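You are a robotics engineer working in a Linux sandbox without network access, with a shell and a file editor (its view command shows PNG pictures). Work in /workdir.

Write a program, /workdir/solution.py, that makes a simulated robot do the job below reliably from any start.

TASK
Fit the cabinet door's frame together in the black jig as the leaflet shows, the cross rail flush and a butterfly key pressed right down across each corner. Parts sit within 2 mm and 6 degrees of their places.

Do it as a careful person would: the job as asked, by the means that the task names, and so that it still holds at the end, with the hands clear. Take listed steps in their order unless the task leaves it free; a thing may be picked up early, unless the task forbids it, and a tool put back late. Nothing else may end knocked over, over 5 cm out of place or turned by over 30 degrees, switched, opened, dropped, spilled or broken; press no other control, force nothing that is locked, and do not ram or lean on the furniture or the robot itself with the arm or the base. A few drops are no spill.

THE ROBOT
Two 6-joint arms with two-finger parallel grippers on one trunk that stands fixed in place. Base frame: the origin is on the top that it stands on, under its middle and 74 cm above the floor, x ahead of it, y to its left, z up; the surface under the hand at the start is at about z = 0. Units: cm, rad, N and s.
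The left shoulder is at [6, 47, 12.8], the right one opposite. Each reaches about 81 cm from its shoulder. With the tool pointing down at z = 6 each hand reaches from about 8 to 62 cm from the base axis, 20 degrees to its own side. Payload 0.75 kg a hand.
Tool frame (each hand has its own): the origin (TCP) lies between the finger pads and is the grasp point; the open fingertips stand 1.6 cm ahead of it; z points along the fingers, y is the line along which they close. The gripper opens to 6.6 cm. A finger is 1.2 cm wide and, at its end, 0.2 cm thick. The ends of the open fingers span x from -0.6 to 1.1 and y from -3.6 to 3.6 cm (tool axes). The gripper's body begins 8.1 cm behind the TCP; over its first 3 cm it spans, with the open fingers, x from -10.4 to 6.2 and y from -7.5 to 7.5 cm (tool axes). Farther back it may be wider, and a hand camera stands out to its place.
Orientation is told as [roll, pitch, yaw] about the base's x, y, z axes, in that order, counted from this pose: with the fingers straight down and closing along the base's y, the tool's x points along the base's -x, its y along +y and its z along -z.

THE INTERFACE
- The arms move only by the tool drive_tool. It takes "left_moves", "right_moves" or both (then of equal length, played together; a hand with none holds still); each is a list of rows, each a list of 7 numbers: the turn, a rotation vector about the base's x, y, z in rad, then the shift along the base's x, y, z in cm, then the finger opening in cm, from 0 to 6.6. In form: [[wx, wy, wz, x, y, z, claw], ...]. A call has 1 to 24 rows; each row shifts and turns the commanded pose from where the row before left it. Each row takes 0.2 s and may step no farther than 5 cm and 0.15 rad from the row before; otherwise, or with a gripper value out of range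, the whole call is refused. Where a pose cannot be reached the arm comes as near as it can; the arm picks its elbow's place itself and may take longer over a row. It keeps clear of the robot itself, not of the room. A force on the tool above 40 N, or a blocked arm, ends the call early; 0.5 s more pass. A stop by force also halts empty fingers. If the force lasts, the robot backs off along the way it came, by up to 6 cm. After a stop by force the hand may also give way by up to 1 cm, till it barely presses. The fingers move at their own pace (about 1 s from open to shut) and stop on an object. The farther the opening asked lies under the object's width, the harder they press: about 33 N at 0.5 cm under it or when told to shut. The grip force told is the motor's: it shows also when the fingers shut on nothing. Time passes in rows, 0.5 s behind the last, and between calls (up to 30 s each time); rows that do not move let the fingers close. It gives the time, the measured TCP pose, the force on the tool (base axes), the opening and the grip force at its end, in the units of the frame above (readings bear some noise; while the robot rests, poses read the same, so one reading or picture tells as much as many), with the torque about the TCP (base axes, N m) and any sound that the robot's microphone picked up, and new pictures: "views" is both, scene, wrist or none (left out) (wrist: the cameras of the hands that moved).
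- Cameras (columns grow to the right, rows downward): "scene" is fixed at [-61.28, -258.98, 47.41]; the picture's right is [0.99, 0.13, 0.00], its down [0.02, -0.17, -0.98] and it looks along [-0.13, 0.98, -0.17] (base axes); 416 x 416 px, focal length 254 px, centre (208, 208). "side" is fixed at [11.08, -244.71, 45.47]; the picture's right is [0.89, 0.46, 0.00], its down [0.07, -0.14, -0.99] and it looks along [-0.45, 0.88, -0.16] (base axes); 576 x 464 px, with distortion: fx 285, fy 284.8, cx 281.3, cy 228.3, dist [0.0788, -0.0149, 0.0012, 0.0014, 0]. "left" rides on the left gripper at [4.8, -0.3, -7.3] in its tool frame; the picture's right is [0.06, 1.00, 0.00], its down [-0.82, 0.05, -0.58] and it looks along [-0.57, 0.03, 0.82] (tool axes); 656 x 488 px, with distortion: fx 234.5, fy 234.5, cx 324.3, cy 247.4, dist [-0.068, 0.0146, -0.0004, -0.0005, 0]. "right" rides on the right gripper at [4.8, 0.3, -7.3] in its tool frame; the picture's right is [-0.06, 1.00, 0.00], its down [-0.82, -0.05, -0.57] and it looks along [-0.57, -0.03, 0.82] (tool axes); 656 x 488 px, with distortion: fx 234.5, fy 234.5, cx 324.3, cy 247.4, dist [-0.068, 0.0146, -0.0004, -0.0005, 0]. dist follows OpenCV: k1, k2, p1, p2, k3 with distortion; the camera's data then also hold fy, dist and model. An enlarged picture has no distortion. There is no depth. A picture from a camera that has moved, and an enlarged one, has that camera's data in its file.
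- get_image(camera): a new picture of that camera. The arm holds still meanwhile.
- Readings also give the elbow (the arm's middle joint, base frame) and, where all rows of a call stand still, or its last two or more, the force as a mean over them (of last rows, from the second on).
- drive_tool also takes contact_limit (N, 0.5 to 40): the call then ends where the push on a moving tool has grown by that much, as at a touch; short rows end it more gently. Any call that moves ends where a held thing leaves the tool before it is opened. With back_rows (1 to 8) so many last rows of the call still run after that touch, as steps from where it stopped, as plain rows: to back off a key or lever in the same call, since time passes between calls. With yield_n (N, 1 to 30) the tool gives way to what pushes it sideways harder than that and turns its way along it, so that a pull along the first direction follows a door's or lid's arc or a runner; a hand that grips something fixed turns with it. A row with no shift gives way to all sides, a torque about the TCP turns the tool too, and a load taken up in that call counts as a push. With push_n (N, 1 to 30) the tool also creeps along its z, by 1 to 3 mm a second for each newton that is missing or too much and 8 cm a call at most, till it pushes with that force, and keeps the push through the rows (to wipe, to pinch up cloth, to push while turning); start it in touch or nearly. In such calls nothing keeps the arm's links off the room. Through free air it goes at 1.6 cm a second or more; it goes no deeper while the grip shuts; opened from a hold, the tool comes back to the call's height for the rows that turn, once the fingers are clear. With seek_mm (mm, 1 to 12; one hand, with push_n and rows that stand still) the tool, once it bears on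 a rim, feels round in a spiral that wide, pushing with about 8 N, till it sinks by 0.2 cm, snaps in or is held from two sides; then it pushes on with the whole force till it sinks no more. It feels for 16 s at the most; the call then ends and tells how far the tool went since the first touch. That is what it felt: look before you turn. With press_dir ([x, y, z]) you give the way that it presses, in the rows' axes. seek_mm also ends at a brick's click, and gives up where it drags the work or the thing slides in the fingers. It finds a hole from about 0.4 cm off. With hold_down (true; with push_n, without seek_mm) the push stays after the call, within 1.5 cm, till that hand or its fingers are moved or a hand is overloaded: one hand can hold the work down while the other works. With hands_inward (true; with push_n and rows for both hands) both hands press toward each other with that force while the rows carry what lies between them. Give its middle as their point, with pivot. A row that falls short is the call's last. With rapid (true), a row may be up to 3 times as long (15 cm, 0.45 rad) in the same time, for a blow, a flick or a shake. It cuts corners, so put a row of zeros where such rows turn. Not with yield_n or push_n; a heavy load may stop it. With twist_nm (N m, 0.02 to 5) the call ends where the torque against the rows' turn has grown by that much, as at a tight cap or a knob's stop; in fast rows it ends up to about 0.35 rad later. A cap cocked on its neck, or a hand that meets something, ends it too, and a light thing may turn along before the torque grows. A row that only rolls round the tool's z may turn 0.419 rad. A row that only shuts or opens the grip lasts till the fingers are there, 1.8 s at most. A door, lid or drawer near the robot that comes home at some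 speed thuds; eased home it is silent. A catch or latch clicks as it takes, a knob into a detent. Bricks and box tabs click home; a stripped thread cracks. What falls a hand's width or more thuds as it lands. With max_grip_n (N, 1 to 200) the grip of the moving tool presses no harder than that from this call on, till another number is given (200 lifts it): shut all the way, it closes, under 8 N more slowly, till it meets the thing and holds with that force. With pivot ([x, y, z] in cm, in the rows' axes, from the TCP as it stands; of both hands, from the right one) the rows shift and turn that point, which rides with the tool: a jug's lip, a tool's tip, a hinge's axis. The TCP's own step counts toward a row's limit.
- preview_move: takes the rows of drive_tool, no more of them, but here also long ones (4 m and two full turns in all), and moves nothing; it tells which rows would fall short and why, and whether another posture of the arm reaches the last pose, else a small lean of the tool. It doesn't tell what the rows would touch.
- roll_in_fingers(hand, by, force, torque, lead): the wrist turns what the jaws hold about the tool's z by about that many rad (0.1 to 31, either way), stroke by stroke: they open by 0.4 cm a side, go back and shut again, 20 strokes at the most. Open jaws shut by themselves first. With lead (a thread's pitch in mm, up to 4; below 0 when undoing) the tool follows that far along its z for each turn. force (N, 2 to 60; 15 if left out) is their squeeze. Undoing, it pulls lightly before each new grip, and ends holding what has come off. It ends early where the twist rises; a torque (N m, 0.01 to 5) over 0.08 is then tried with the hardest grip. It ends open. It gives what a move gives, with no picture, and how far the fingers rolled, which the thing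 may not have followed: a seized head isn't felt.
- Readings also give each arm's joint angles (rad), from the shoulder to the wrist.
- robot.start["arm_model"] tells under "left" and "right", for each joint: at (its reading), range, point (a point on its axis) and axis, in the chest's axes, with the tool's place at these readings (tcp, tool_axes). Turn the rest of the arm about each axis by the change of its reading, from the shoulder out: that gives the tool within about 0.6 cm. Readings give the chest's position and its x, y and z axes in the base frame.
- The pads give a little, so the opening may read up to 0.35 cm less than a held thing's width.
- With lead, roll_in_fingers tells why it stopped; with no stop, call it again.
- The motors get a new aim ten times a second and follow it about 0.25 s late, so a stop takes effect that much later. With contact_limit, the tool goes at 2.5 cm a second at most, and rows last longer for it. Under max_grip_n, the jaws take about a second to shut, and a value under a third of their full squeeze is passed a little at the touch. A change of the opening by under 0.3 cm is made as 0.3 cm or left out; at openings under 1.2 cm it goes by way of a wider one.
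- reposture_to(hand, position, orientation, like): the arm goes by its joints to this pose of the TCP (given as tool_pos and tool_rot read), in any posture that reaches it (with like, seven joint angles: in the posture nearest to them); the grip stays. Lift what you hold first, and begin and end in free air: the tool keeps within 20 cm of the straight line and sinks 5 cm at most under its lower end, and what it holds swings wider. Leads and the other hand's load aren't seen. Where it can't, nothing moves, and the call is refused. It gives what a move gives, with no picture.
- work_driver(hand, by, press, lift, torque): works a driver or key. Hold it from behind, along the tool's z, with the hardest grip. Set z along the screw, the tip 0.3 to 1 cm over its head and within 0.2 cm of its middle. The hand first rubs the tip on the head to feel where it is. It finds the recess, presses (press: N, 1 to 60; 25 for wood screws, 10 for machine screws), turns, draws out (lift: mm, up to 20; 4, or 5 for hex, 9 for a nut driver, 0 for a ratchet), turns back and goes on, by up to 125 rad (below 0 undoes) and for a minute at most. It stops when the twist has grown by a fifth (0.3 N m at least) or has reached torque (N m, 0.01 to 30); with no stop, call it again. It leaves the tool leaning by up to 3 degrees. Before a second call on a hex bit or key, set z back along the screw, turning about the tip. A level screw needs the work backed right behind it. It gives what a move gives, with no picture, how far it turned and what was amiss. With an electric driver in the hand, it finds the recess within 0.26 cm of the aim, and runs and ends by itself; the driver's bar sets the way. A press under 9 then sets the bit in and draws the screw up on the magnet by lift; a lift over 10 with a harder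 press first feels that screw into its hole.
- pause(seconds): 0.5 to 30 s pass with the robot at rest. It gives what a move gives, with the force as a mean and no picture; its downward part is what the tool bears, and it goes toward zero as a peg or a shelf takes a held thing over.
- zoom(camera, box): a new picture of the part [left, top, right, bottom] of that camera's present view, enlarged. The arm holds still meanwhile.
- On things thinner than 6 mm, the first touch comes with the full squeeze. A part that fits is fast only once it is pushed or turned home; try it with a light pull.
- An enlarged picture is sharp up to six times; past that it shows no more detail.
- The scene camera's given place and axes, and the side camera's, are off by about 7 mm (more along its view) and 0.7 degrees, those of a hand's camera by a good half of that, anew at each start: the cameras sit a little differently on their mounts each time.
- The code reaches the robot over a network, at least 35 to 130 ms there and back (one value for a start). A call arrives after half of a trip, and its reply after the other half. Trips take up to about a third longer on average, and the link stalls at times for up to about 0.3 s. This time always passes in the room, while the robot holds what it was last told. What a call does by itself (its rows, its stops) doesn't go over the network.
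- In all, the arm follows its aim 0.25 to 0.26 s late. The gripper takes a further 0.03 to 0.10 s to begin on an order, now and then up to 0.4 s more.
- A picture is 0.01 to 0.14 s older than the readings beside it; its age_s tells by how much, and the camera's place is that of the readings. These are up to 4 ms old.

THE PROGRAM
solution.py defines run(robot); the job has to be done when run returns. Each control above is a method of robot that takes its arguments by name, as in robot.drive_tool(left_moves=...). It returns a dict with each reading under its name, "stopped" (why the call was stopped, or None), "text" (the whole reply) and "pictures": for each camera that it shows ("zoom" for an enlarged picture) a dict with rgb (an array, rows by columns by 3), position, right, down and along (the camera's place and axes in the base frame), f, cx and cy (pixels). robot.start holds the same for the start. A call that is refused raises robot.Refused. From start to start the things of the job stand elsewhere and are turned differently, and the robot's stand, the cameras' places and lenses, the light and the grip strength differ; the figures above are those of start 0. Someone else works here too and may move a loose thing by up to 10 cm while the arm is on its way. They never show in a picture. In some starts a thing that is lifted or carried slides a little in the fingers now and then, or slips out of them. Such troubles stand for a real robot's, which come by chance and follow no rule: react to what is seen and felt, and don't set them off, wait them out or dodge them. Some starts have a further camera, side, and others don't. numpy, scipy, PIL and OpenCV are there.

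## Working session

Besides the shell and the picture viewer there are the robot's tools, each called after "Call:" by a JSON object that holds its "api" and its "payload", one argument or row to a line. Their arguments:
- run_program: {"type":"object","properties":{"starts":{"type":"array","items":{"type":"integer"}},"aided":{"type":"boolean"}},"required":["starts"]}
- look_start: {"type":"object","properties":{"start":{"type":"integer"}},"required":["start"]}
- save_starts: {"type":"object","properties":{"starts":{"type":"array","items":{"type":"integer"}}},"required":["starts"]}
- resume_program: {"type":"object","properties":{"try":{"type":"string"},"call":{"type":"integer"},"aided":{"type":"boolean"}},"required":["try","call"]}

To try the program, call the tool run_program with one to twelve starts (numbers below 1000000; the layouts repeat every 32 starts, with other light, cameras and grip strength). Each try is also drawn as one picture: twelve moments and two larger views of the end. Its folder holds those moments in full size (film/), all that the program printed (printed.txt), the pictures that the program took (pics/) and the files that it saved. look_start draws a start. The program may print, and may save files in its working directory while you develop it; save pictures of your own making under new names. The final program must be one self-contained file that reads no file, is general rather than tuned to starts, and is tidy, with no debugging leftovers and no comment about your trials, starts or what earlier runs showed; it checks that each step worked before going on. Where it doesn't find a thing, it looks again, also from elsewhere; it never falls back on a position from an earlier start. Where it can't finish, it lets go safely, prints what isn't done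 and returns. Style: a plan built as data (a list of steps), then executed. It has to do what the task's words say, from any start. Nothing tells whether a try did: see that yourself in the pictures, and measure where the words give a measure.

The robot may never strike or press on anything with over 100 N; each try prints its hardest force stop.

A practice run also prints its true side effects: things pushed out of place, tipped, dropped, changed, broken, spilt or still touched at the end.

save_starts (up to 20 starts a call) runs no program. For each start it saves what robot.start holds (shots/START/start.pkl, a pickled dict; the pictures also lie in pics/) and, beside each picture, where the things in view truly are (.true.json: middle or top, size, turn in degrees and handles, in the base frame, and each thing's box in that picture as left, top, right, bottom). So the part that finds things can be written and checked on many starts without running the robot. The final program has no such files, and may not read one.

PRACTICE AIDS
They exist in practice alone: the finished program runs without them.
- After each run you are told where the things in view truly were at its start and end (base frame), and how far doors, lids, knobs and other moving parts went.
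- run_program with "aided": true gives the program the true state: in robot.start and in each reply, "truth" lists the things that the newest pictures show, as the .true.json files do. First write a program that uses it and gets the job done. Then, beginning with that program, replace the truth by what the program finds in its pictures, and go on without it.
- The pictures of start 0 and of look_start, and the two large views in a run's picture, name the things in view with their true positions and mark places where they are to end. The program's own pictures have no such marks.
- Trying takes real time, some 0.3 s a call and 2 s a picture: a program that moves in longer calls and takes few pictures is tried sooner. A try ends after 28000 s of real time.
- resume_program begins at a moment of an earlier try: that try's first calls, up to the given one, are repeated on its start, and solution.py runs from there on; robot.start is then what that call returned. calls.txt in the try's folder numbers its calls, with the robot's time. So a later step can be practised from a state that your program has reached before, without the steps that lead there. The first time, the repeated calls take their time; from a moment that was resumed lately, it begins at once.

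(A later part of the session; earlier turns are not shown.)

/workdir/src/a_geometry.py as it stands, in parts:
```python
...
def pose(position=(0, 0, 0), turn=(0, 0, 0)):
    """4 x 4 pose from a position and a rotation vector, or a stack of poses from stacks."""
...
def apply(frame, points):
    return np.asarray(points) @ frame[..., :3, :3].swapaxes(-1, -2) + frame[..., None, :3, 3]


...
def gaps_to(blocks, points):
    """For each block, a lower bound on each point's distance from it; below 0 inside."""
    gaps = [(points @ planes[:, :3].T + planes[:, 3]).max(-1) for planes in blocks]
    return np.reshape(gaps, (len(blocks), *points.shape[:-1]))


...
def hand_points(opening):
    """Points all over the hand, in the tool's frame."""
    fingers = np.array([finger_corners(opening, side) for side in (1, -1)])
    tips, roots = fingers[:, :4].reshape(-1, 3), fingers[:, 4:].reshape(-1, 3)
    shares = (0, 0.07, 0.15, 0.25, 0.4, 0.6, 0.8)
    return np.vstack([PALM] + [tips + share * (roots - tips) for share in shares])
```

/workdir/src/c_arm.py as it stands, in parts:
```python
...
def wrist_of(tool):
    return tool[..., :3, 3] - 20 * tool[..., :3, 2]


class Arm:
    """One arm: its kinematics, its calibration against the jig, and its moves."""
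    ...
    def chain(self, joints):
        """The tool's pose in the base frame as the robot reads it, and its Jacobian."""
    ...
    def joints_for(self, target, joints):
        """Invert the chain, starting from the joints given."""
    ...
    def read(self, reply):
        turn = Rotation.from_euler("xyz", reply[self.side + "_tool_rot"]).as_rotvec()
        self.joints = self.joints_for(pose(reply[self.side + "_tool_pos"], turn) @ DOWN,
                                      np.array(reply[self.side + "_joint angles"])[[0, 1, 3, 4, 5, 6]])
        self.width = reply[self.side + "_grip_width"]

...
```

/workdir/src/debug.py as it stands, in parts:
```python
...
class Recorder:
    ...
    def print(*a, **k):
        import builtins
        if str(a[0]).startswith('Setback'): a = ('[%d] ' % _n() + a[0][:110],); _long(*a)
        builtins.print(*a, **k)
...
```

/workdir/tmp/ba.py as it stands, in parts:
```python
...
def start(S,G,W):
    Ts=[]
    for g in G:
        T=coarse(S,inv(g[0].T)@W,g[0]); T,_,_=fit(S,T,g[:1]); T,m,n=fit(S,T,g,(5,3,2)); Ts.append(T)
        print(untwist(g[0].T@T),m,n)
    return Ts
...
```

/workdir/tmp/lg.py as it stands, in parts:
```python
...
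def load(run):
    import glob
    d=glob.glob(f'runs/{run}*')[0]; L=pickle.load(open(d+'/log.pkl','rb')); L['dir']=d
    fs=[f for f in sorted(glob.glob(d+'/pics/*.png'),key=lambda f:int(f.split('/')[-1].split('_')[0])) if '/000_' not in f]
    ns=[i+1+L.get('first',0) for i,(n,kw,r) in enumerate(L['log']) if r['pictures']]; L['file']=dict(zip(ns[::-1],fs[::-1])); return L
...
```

```bash
cd /workdir && for k in RAIL SIDE CROSS; do python tmp/k1.py $k 037_start0 037_start1 037_start2 | cut -d'|' -f1 | awk -v k=$k '{print k,$0}'; done; cat > tmp/jl3.py <<'EOF'
"""jl3.py RUN a b side: aims and joints"""
import sys; sys.path[:0]=['tmp']
from lg import *; import solution as S
def trace(run):
    L=load(run); st=dict(L['start']); st['pictures']=pickle.load(open('shots/0/start.pkl','rb'))['pictures']
    R=type('R',(),dict(start=st)); arms={s:S.Arm(R,s) for s in ('left','right')}; out=[]
    for a in arms.values(): a.cmd=a.chain(a.joints)[0]
    for i,(n,kw,r) in enumerate(L['log']):
        k=i+1+L.get('first',0)
        if n=='reposture_to':
            a=arms[kw['hand']]; a.read(r); a.cmd=S.pose(kw['position'],S.Rotation.from_euler('xyz',kw['orientation']).as_rotvec())@S.DOWN; a.aim=a.joints_for(a.cmd,a.joints)
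        if n!='drive_tool': continue
        a=arms['right' if 'right_moves' in kw else 'left']; q0,a0=a.joints,a.aim; aims=[a.aim]
        for m in kw[a.side+'_moves']:
            c=a.cmd.copy(); c[:3,:3]=S.pose(turn=m[:3])[:3,:3]@c[:3,:3]; c[:3,3]+=m[3:6]; a.cmd=c; aims.append(a.joints_for(c,aims[-1]))
        a.aim=aims[-1]; a.read(r); T,J=a.chain(a.joints)
        tau=J.T@np.r_[r[a.side+'_contact_force'],np.array(r[a.side+'_torque'])*100]/100
        out.append(dict(k=k,side=a.side,n=len(aims)-1,q=a.joints,aim=a.aim,dq=a.joints-q0,da=a.aim-a0,tau=tau,J=J,T=T,w=a.width,F=np.array(r[a.side+'_contact_force']),aims=np.array(aims)))
    return out
if __name__=='__main__':
    a,b=int(sys.argv[2]),int(sys.argv[3]); f=lambda v:' '.join('%4d'%x for x in np.round(v*1e3))
    for d in trace(sys.argv[1]):
        if a<=d['k']<=b:
            if d['k']==a: print(d['q'],d['J'][:3])
            print(d['k'],'n%2d'%d['n'],'z %.2f'%d['T'][2,3],'daim',f(d['da'][:3]),'| moved',f(d['dq']),'| lag',f(d['aim']-d['q']),'| tau',d['tau'][:3].round(1))
EOF
python tmp/jl3.py 037_start0 261 288
```

```text
RAIL start0 90 sight 24 prior +0.13 tt 0 z +0.07 tilt 0.6 s 0.92/146 [-0.15  0.12 -0.06] 
RAIL start0 94 sight 24 prior -0.01 tt 1 z -0.02 tilt 0.6 s 1.03/147 [ 0.01 -0.01 -0.  ] 
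RAIL start0 131 sight 10 prior -0.02 tt 0 z +0.03 tilt 0.1 s 1.02/187 [ 0.02 -0.1   0.04] 
RAIL start0 135 sight 10 prior +0.68 tt 5 z +0.04 tilt 4.7 s 0.92/193 [-0.11  0.01 -0.64] 
RAIL start1 89 sight 10 prior +0.17 tt 0 z +0.09 tilt 0.2 s 1.04/187 [ 0.05 -0.03 -0.08] 
RAIL start1 91 sight 10 prior +0.11 tt 0 z +0.12 tilt 0.3 s 0.86/188 [0.01 0.01 0.01] 
RAIL start1 127 sight 21 prior +0.41 tt 3 z +0.06 tilt 2.6 s 1.03/188 [-0.09  0.02 -0.35] 
RAIL start1 131 sight 18 prior +0.06 tt 0 z +0.06 tilt 0.3 s 0.94/187 [ 0.01  0.   -0.  ] 
RAIL start2 90 sight 25 prior +0.14 tt 0 z +0.13 tilt 0.4 s 0.94/188 [-0.18 -0.03 -0.01] 
RAIL start2 92 sight 25 prior +0.03 tt 0 z +0.04 tilt 0.3 s 0.94/188 [-0.    0.01  0.01] 
RAIL start2 127 sight 26 prior +0.14 tt 0 z +0.26 tilt 0.5 s 1.01/187 [-0.25 -0.05  0.11] 
RAIL start2 131 sight 25 prior +0.37 tt 2 z +0.21 tilt 1.3 s 1.01/188 [-0.04 -0.06 -0.16] 
SIDE start0 173 sight 2 prior +0.04 tt 0 z +0.05 tilt 0.2 s 1.04/174 [0.05 0.02 0.01] 
SIDE start0 176 sight 2 prior +0.32 tt 2 z -0.00 tilt 1.4 s 0.77/179 [ 0.03  0.01 -0.32] 
SIDE start0 215 sight 31 prior +0.02 tt 0 z +0.03 tilt 0.4 s 1.03/163 [0.07 0.03 0.01] 
SIDE start0 218 sight 32 prior +0.37 tt 0 z -0.01 tilt 0.3 s 0.77/166 [-0.01 -0.02 -0.38] 
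SIDE start1 167 sight 31 prior +0.09 tt 0 z +0.08 tilt 0.1 s 1.03/161 [ 0.08 -0.07 -0.02] 
SIDE start1 169 sight 31 prior -0.01 tt 0 z -0.00 tilt 0.2 s 1.01/162 [-0.01  0.    0.01] 
SIDE start1 253 sight 29 prior -0.03 tt 0 z -0.10 tilt 0.8 s 1.04/140 [ 0.01  0.04 -0.07] 
SIDE start1 255 sight 29 prior +0.05 tt 1 z +0.06 tilt 0.7 s 0.72/138 [0.02 0.01 0.  ] 
SIDE start1 299 sight 31 prior -0.14 tt 0 z -0.07 tilt 0.4 s 0.91/162 [-0.14  0.06  0.08] 
SIDE start1 302 sight 31 prior +0.01 tt 0 z +0.02 tilt 0.2 s 1.00/162 [-0.01 -0.01  0.01] 
SIDE start2 167 sight 33 prior +0.08 tt 0 z +0.09 tilt 0.8 s 1.02/157 [-0.06  0.05  0.01] 
SIDE start2 169 sight 33 prior +0.35 tt 1 z +0.01 tilt 0.9 s 0.83/159 [-0.    0.01 -0.35] 
SIDE start2 206 sight 33 prior +0.18 tt 0 z +0.14 tilt 0.7 s 1.02/155 [ 0.02  0.06 -0.04] 
SIDE start2 209 sight 33 prior +0.28 tt 0 z +0.03 tilt 0.3 s 0.89/156 [-0.   -0.03 -0.25] 
CROSS start0 258 sight 54 prior +0.01 tt 0 z +0.14 tilt 0.3 s 0.85/222 [-0.16 -0.06  0.13] 
CROSS start0 260 sight 55 prior +0.03 tt 0 z -0.03 tilt 0.4 s 0.87/223 [-0.03  0.   -0.05] 
CROSS start0 290 sight 55 prior -0.21 tt 4 z -0.20 tilt 1.8 s 0.59/223 [0.17 0.   0.01] 
CROSS start0 319 sight 52 prior -0.18 tt 1 z -0.04 tilt 1.7 s 0.79/223 [ 0.03 -0.06  0.14] 
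CROSS start1 346 sight 29 prior -0.20 tt 0 z +0.08 tilt 0.1 s 0.87/174 [0.03 0.02 0.28] 
CROSS start1 411 sight 30 prior -0.00 tt 0 z +0.17 tilt 0.4 s 0.86/178 [ 0.1  -0.03  0.17] 
CROSS start1 415 sight 32 prior +0.10 tt 1 z +0.10 tilt 0.4 s 0.96/178 [0. 0. 0.] 
CROSS start2 248 sight 33 prior -0.02 tt 0 z +0.10 tilt 1.0 s 0.86/185 [0.26 0.07 0.11] 
CROSS start2 251 sight 33 prior +0.14 tt 1 z +0.13 tilt 0.3 s 0.93/185 [-0.   -0.   -0.01] 
CROSS start2 285 sight 34 prior +0.22 tt 1 z +0.24 tilt 0.5 s 0.83/172 [0.19 0.03 0.03] 
CROSS start2 287 sight 34 prior +0.05 tt 0 z +0.06 tilt 0.2 s 0.94/173 [ 0.   -0.    0.01] 
[ 1.132  0.858  0.751 -0.195  1.444  1.251] [[-51.18   -2.351  -8.783 -17.66   -8.018  -0.007]
 [-28.29    5.005  18.697  -8.137  18.214   0.004]
 [ -0.    -58.352 -31.767  -3.843  -1.728  -0.001]]
261 n 2 z 7.29 daim   -9  -37   51 | moved   -1    0   26   14  -21    0 | lag   -5  -54   16   -6  -12    1 | tau [ 0.9 -1.2 -4.5]
262 n 2 z 6.96 daim    1   -4   29 | moved    0   -5   21   -8  -23    4 | lag   -3  -53   24   -7  -18    6 | tau [ 0.9 -0.8 -3.7]
263 n 2 z 6.43 daim    0    1   10 | moved    0    0   18   -6   -1    2 | lag   -3  -52   16   -3   -9    4 | tau [ 1.5 -1.1 -4.1]
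264 n 2 z 6.46 daim    0    2   11 | moved    0   -1    1    1  -13    5 | lag   -3  -49   25   -3  -26    8 | tau [ 0.1  0.8 -0.5]
265 n 2 z 5.86 daim    0    2    9 | moved    0    0   20    2  -13    4 | lag   -3  -47   14   -2  -11    3 | tau [ 0.7 -0.  -3. ]
266 n 2 z 5.77 daim    0    0    1 | moved    0   -1    5    1  -21    2 | lag   -3  -46   10   -6  -10    7 | tau [ 0.9 -0.7 -3.7]
267 n 2 z 5.78 daim    0    0    0 | moved    0    0    0    0    0    0 | lag   -3  -46   10   -6   -9    8 | tau [ 0.4 -0.9 -3.6]
268 n 2 z 5.62 daim    0    0    0 | moved    0   -3   10    0   -3    2 | lag   -3  -43    0   -7   -3    6 | tau [ 0.8 -0.3 -3.6]
269 n 2 z 5.64 daim    0    2    6 | moved    0    0    0   -2   -9    3 | lag   -3  -42    6   -7  -14    9 | tau [ 0.5  0.8 -1. ]
270 n 2 z 5.49 daim    0    1    5 | moved    0   -2    9   -1   -4    3 | lag   -3  -38    2   -8   -5    6 | tau [ 0.8 -0.9 -3. ]
271 n 2 z 5.49 daim    0    2    5 | moved    0    1   -2    0   -2    2 | lag   -3  -38   10   -6  -13    6 | tau [ 0.7  0.1 -1.6]
272 n11 z 5.17 daim    0    1    2 | moved    1   -2   13    0   -2    0 | lag   -4  -35   -1   -5   -3    2 | tau [ 0.1  0.7 -0.2]
273 n11 z 5.26 daim    0    1    4 | moved    0   -1    2  -12  -20    7 | lag   -4  -33    2    1   -6    3 | tau [ 0.3 -0.6 -1.2]
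274 n11 z 5.22 daim    0    1    2 | moved    0   -3    4   10    8  -12 | lag   -3  -30   -1   -3   -4   11 | tau [-0.2 -0.  -0.5]
275 n11 z 5.19 daim    0    1    3 | moved   -3    2   -4    4    1   12 | lag    0  -31    6   -7  -14    5 | tau [-0.5  0.9  1.5]
276 n11 z 4.86 daim    0    1    2 | moved   -3    0    9   13  -11   -6 | lag    3  -30   -1   -8    0    1 | tau [ 0.2 -1.2 -3. ]
277 n11 z 4.91 daim    0    1    3 | moved    1   -1    0    1   -2  -13 | lag    2  -29    2   -3  -13    9 | tau [-0.8  1.7  2.8]
278 n11 z 4.82 daim    0    1    3 | moved    2    0    4   -6  -10   14 | lag    0  -28    2   -4    0    2 | tau [ 0.7 -1.4 -2.5]
279 n11 z 4.71 daim    0    1    3 | moved    1   -1    7  -11   11    6 | lag   -1  -25   -2    0  -11   -3 | tau [-0.3  1.7  3.3]
280 n11 z 4.74 daim    0    1    3 | moved   -2    2   -3    7  -18   -7 | lag    1  -25    5   -7   -9    7 | tau [-0.3  1.   1.5]
281 n11 z 4.86 daim    0    0    1 | moved    3    1   -6    0    9    7 | lag   -2  -26   12    2   -2   -6 | tau [ 0.4 -1.2 -2.2]
282 n11 z 4.48 daim    0    1    4 | moved   -6    0   12   -7   17  -11 | lag    4  -24    4   -4  -12    6 | tau [-0.6 -0.1  1. ]
283 n11 z 4.42 daim    0    0    1 | moved   -6    1   -1   26  -28   -6 | lag   10  -25    6    0  -16    9 | tau [-0.1 -2.4 -2.1]
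284 n11 z 4.45 daim    0    0    1 | moved   -5    0   -4   17    5   -4 | lag   15  -25   11   -2  -12    3 | tau [-0.8 -1.1 -1.4]
285 n11 z 4.38 daim    0    1    2 | moved   -3   -2    5    9   -5  -10 | lag   18  -22    7    1   -3    3 | tau [-1.9  2.   3.1]
286 n11 z 4.37 daim    0    0    0 | moved    0    1   -1    5    5  -10 | lag   17  -23    8    3  -10   13 | tau [-1.6  0.4  1.6]
287 n11 z 4.31 daim    0    0    0 | moved    4    1    1  -11   -8   16 | lag   13  -24    8    8   -3    4 | tau [-1.2  0.9  2. ]
288 n 4 z 6.95 daim  -15  -45  -65 | moved   -1  -24  -42    2   61  -12 | lag    0  -44  -15    0    1   -5 | tau [-0.   3.4  1.5]
```

```bash
cd /workdir && cat > tmp/s1.py <<'EOF'
import sys; sys.path[:0]=['tmp']
from jl3 import *
rows=[]
for run in sys.argv[1:]:
    D=trace(run); i=0
    while i<len(D):
        j=i
        while j<len(D) and 1.6<D[j]['w']<2.0 and D[j]['n']==2: j+=1
        if j-i>4:
            E=D[i:j]; print(run,E[0]['k'],E[0]['side'][0],'Jz',E[-1]['J'][2].round(0))
            for d in E[-8:]: print('   z %.2f'%d['T'][2,3],'cmd %.2f'%(d['J'][2]@d['da']),'F',d['F'],'lag',((d['aim']-d['q'])*1e3).round()[1:5],'tau',d['tau'][1:5].round(1))
        i=j+1
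EOF
python tmp/s1.py 037_start1 037_start2 | cut -c1-130
```

```text
037_start1 484 r Jz [  0. -65. -38.  -3.  -8.  -0.]
   z 6.23 cmd -0.40 F [ 3.3  6.5 -1.5] lag [-49.  27.   1. -24.] tau [ 0.5 -0.9 -0.1 -1.3]
   z 6.29 cmd -0.23 F [4.1 7.5 1.2] lag [-49.  37.   1. -34.] tau [-1.2 -2.1 -0.2 -1.5]
   z 6.20 cmd -0.27 F [ 6.9 13.3  0.4] lag [-46.  33.   2. -20.] tau [-1.4 -3.3 -0.1 -2.9]
   z 5.72 cmd -0.21 F [ 7.1 14.9  0.1] lag [-47.  29.  -1. -23.] tau [-1.1 -3.3  0.  -2.9]
   z 5.75 cmd -0.50 F [ 6.5 11.4  1.7] lag [-42.  36.  -3. -33.] tau [-1.9 -3.2 -0.2 -2.4]
   z 5.22 cmd -0.49 F [0.1 1.  0.2] lag [-37.  23.   1. -14.] tau [-0.3 -0.4  0.1 -0.4]
   z 5.33 cmd -0.50 F [0.9 1.7 2.3] lag [-32.  34.  -1. -31.] tau [-1.5 -1.1 -0.1 -0.4]
   z 5.23 cmd -0.49 F [ 6.5 13.8  6.3] lag [-30.  37.  -2. -12.] tau [-5.2 -5.6 -0.2 -3.2]
037_start1 543 r Jz [  0. -59. -32.   8.  -2.  -0.]
   z 6.17 cmd -0.33 F [3.4 4.9 3.7] lag [-14.   3.  12.  -2.] tau [-2.5 -2.3  0.1 -1.2]
   z 6.01 cmd -0.09 F [-2.5 -6.   1.9] lag [-18.  10.  17. -11.] tau [-0.6  0.8 -0.   1.3]
   z 5.53 cmd -0.49 F [-0.5 -2.   2.3] lag [-23.  18.  13. -13.] tau [-1.1 -0.2  0.   0.4]
   z 5.39 cmd -0.50 F [ 6.9 11.6  7.3] lag [-19.  20.   2.  -8.] tau [-5.3 -5.1  0.5 -2.7]
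   z 5.39 cmd -0.50 F [ -6.  -12.6   5. ] lag [-16.  28.   3. -14.] tau [-2.1  1.2  0.2  2.5]
   z 5.38 cmd -0.49 F [ 3.2  4.7 10.7] lag [-11.  34.   0. -10.] tau [-6.7 -4.6  0.7 -1.3]
   z 5.37 cmd -0.49 F [-4.  -8.5  9.6] lag [-6. 39. -3. -9.] tau [-5.3 -1.3  0.6  1.4]
   z 5.36 cmd -0.49 F [ 7.3 11.  16. ] lag [ 6. 30. -9.  5.] tau [-10.4  -7.9   1.1  -2.8]
037_start1 597 r Jz [  0. -48. -28.  -0.   0.  -0.]
   z 6.48 cmd -0.29 F [-0.2  0.4  2.8] lag [-14.  10. -10.  -6.] tau [-1.3 -0.8  0.1 -0. ]
   z 6.25 cmd -0.13 F [1.  1.5 2.3] lag [-16.  10.  -7.  -8.] tau [-1.1 -1.1  0.  -0.3]
   z 5.88 cmd -0.50 F [1.8 1.6 3.3] lag [-17.  17.  -5. -14.] tau [-1.7 -1.5 -0.  -0.4]
   z 5.63 cmd -0.49 F [-5.5 -4.5  5.5] lag [-11.  15.  -3.  -9.] tau [-2.3  0.4  0.2  1.3]
   z 5.63 cmd -0.50 F [ 0.2  0.7 14.1] lag [ -5.  23.  -6. -25.] tau [-6.6 -3.9 -0.1  0.2]
   z 5.62 cmd -0.49 F [ 3.2  3.  17.1] lag [  5.  24.  -1. -18.] tau [-8.3 -5.9 -0.2 -0.6]
   z 5.62 cmd -0.50 F [ 2.4  1.5 21.1] lag [ 15.  23.   1. -17.] tau [-10.   -6.4  -0.2  -0.2]
   z 5.61 cmd -0.50 F [ 1.3  1.9 26.1] lag [ 22.  28.   1. -25.] tau [-12.3  -7.6  -0.1   0. ]
037_start1 655 r Jz [  0. -40. -28.  -1.  -2.  -0.]
   z 6.46 cmd -0.37 F [1.2 1.3 4.5] lag [-12.  12.  -1. -17.] tau [-1.8 -1.7 -0.  -0.3]
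   z 6.25 cmd -0.13 F [0.3 2.5 3.1] lag [-11.   8.  -3.  -9.] tau [-1.3 -1.6  0.2 -0.4]
   z 5.81 cmd -0.50 F [1.3 0.6 4. ] lag [-13.  13.  -1. -19.] tau [-1.6 -1.4 -0.1 -0.2]
   z 5.53 cmd -0.49 F [0.8 2.  7.2] lag [ -8.  13.  -1. -12.] tau [-2.9 -2.6 -0.1 -0.5]
   z 5.50 cmd -0.50 F [ 0.4  1.4 15.4] lag [  1.  18.  -1. -18.] tau [-6.  -4.6 -0.2 -0.5]
   z 5.49 cmd -0.49 F [-1.7 -3.8 16.6] lag [  9.  23.   5. -13.] tau [-6.5 -3.3 -0.1  0.3]
   z 5.49 cmd -0.49 F [ 0.2 -0.3 23. ] lag [ 17.  29.   1. -11.] tau [-9.1 -6.3 -0.3 -0.4]
   z 5.48 cmd -0.49 F [-0.7  2.  26.3] lag [24. 36.  5. -8.] tau [-10.6  -7.9  -0.1  -0.9]
037_start2 347 r Jz [  0. -50. -29.   1.  -0.  -0.]
   z 7.23 cmd -0.40 F [1.9 1.4 2.2] lag [-19.  13.   1. -10.] tau [-1.1 -1.2  0.1 -0.4]
   z 6.89 cmd -0.40 F [1.2 0.1 3.2] lag [-15.   7.  -1.  -0.] tau [-1.6 -1.1 -0.  -0.1]
   z 6.56 cmd -0.29 F [2.2 0.6 2.8] lag [-19.  13.   4.  -8.] tau [-1.4 -1.3 -0.1 -0.3]
   z 6.02 cmd -0.50 F [1.9 0.8 2.8] lag [-20.  13.  -3.  -8.] tau [-1.4 -1.3 -0.1 -0.3]
   z 5.96 cmd -0.50 F [-0.3 -0.4  8.3] lag [-15.  19.   1. -19.] tau [-4.  -2.1  0.1  0.2]
   z 5.95 cmd -0.50 F [ 5.3  3.8 13.7] lag [-3. 16. -2. -6.] tau [-7.  -5.6  0.  -1.1]
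   z 5.94 cmd -0.50 F [ 1.7  0.7 19.1] lag [  6.  18.  -1. -10.] tau [-9.2 -5.6  0.   0. ]
   z 5.94 cmd -0.50 F [-1.8 -2.2 19.8] lag [ 11.  26.  -1. -15.] tau [-9.5 -4.7 -0.   0.7]
037_start2 401 r Jz [  0. -40. -26.   1.  -0.  -0.]
   z 6.80 cmd -0.40 F [ 0.1 -0.4  3.2] lag [-17.   8.   3.  -7.] tau [-1.2 -0.7 -0.   0.1]
   z 6.61 cmd -0.16 F [1.7 1.9 3.9] lag [-15.   3.   0.   3.] tau [-1.6 -1.8  0.  -0.4]
   z 6.28 cmd -0.50 F [0.8 0.8 4. ] lag [-12.   7.   2.  -3.] tau [-1.6 -1.4 -0.  -0.1]
   z 6.02 cmd -0.50 F [-0.4 -0.8  6.7] lag [-6.  6.  5.  1.] tau [-2.6 -1.4  0.1  0.2]
   z 6.00 cmd -0.51 F [ 0.1 -0.2 16.8] lag [  2.  12.  -5. -12.] tau [-6.4 -4.1  0.1  0.3]
   z 5.99 cmd -0.50 F [-3.3 -2.9 19.6] lag [13. 15. -2. -5.] tau [-7.5 -3.7  0.3  0.9]
   z 5.98 cmd -0.50 F [-2.  -0.2 25.5] lag [21. 21. -0. -8.] tau [-9.7 -6.   0.3  0.5]
   z 5.95 cmd -0.50 F [-1.5 -1.1 32.1] lag [29. 28. -4. -6.] tau [-12.3  -7.5   0.2   0.7]
037_start2 451 r Jz [  0. -38. -25.   3.   2.  -0.]
   z 6.67 cmd -0.26 F [-0.1 -0.9  3.1] lag [-6. -3. -1.  7.] tau [-1.1 -0.6 -0.2  0.2]
   z 6.53 cmd -0.10 F [-2.  -0.5  3.4] lag [-8. -1.  1.  1.] tau [-1.1 -0.1 -0.   0.5]
   z 6.16 cmd -0.50 F [1.8 0.6 3.5] lag [-7.  2. -1. -1.] tau [-1.4 -1.4  0.1 -0.2]
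   z 6.04 cmd -0.50 F [-1.6 -0.9 10.2] lag [-1.  8. -1. -6.] tau [-3.8 -1.9  0.1  0.6]
   z 6.01 cmd -0.50 F [ 3.8 -0.5 15.3] lag [ 9. 11. -2. -4.] tau [-6.  -4.9  0.2 -0.3]
   z 6.00 cmd -0.50 F [ 1.6 -0.8 20.3] lag [19. 16. -2. -3.] tau [-7.8 -5.4  0.2  0.2]
   z 5.99 cmd -0.50 F [ 2.3 -0.5 27.3] lag [27. 23. -4. -5.] tau [-10.6  -7.4   0.4   0.2]
   z 6.01 cmd -0.50 F [ 3.4 -0.6 31.8] lag [36. 30. -6. -4.] tau [-12.5  -9.    0.4  -0.1]
```

```bash
cd /workdir && cat > tmp/s2.py <<'EOF'
import sys; sys.path[:0]=['tmp']
from jl3 import *
D=trace('037_start2'); L=load('037_start2')
st=dict(L['start']); st['pictures']=pickle.load(open('shots/0/start.pkl','rb'))['pictures']
A=S.Arm(type('R',(),dict(start=st)),'right'); print(A.limits.T, A.pivots)
for d in D:
    if d['k'] in (561,607,653,701):
        P=S.apply(d['T'],S.hand_points(6.6))
        print(d['k'],'q',d['q'],'aim',d['aim'],'tcp',d['T'][:3,3],'wrist',S.wrist_of(d['T']),'gaps',S.gaps_to(S.ROBOT_BLOCKS,P).min(1)[[0,3,4]], L['log'][d['k']-1][2]['right_elbow'])
# the closest approaches that went well
for run in ('037_start0','037_start1','037_start2'):
    D=trace(run); R=[]
    for d in D:
        T=A.chain(d['aims'])[0] if d['side']=='right' else None
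        if T is None: continue
        w=S.wrist_of(T)-A.pivots[1]; i=np.hypot(*w.T[:2]).argmin(); R.append((np.hypot(*w[i,:2]).round(1),w[i,2].round(1),d['k'],d['aims'][i].round(2)))
    print(run,sorted(R,key=lambda r:r[0])[:6])
EOF
python tmp/s2.py | cut -c1-600
```

```text
[[-3.054 -1.815  0.035 -3.054 -1.833 -3.054]
 [ 3.054  1.222  3.107  3.054  2.199  3.054]] [[  5.99 -47.01   8.  ]
 [  5.99 -47.01  12.8 ]
 [ -0.81 -49.01  42.56]
 [ 18.35 -43.37  43.58]
 [ 27.93 -40.56  44.09]
 [ 27.76 -40.59  33.62]]
561 q [-2.097 -0.964  2.554 -0.534  2.02   1.854] aim [-2.853 -0.608  2.588 -0.051  2.111  2.699] tcp [ -1.82 -42.21  18.92] wrist [  1.615 -54.592  34.246] gaps [31.292 13.34  -4.266] [16.69, -28.61, 34.79]
607 q [-2.421 -0.561  2.492  0.494  1.962 -1.775] aim [-2.741 -0.534  2.582  0.208  2.064 -2.108] tcp [  8.54 -56.45  18.28] wrist [ -6.917 -58.342  30.83 ] gaps [40.854 11.891 -4.223] [14.18, -39.8, 41.42]
653 q [-2.266 -0.887  2.576  0.602  2.078 -2.126] aim [-2.541 -0.75   2.599  0.387  2.13  -2.462] tcp [ 14.26 -52.55  19.69] wrist [ -0.616 -54.918  32.847] gaps [37.738 14.517 -4.174] [18.5, -32.0, 36.4]
701 q [-2.057 -0.976  2.552 -0.531  2.029  1.86 ] aim [-2.851 -0.609  2.585 -0.052  2.115  2.698] tcp [ -1.83 -42.38  19.01] wrist [  2.047 -54.524  34.421] gaps [31.39  13.453 -4.308] [16.09, -27.98, 34.6]
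037_start0 [(np.float64(21.7), np.float64(19.8), 196, array([ 0.91, -0.41,  2.32,  0.12,  0.45,  0.79])), (np.float64(21.7), np.float64(19.8), 198, array([ 0.91, -0.41,  2.32,  0.12,  0.45,  0.79])), (np.float64(21.7), np.float64(19.6), 240, array([ 0.91, -0.41,  2.33,  0.13,  0.45,  0.79])), (np.float64(21.7), np.float64(19.6), 242, array([ 0.91, -0.41,  2.33,  0.13,  0.45,  0.79])), (np.float64(26.1), np.float64(40.1), 7, array([-0.8 , -0.27,  1.52,  0.  ,  1.86, -0.  ])), (np.float64(26.1), np.float64(40.1), 41, array([-0.8 , -0.27,  1.52,  0.  ,  1.86, -0.  ]))]
037_start1 [(np.float64(16.2), np.float64(21.6), 233, array([ 1.35, -0.64,  2.42,  0.12,  0.59,  0.66])), (np.float64(16.2), np.float64(21.6), 235, array([ 1.35, -0.64,  2.42,  0.12,  0.59,  0.66])), (np.float64(22.6), np.float64(18.8), 503, array([ 1.04, -0.37,  2.33,  0.15,  0.4 ,  0.92])), (np.float64(22.6), np.float64(18.8), 505, array([ 1.04, -0.37,  2.33,  0.15,  0.4 ,  0.92])), (np.float64(22.7), np.float64(19.1), 558, array([ 1.04, -0.36,  2.31,  0.15,  0.41,  0.92])), (np.float64(22.7), np.float64(19.1), 560, array([ 1.04, -0.36,  2.31,  0.15,  0.41,  0.92]))]
037_start2 [(np.float64(6.2), np.float64(19.0), 361, array([ 0.43, -1.08,  2.66,  0.29,  0.78,  0.37])), (np.float64(6.2), np.float64(19.0), 363, array([ 0.43, -1.08,  2.66,  0.29,  0.78,  0.37])), (np.float64(6.2), np.float64(19.1), 416, array([ 0.43, -1.08,  2.66,  0.3 ,  0.79,  0.37])), (np.float64(6.2), np.float64(19.1), 418, array([ 0.43, -1.08,  2.66,  0.3 ,  0.79,  0.37])), (np.float64(6.2), np.float64(19.1), 467, array([ 0.43, -1.08,  2.66,  0.3 ,  0.79,  0.37])), (np.float64(6.2), np.float64(19.1), 469, array([ 0.43, -1.08,  2.66,  0.3 ,  0.79,  0.37]))]
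```

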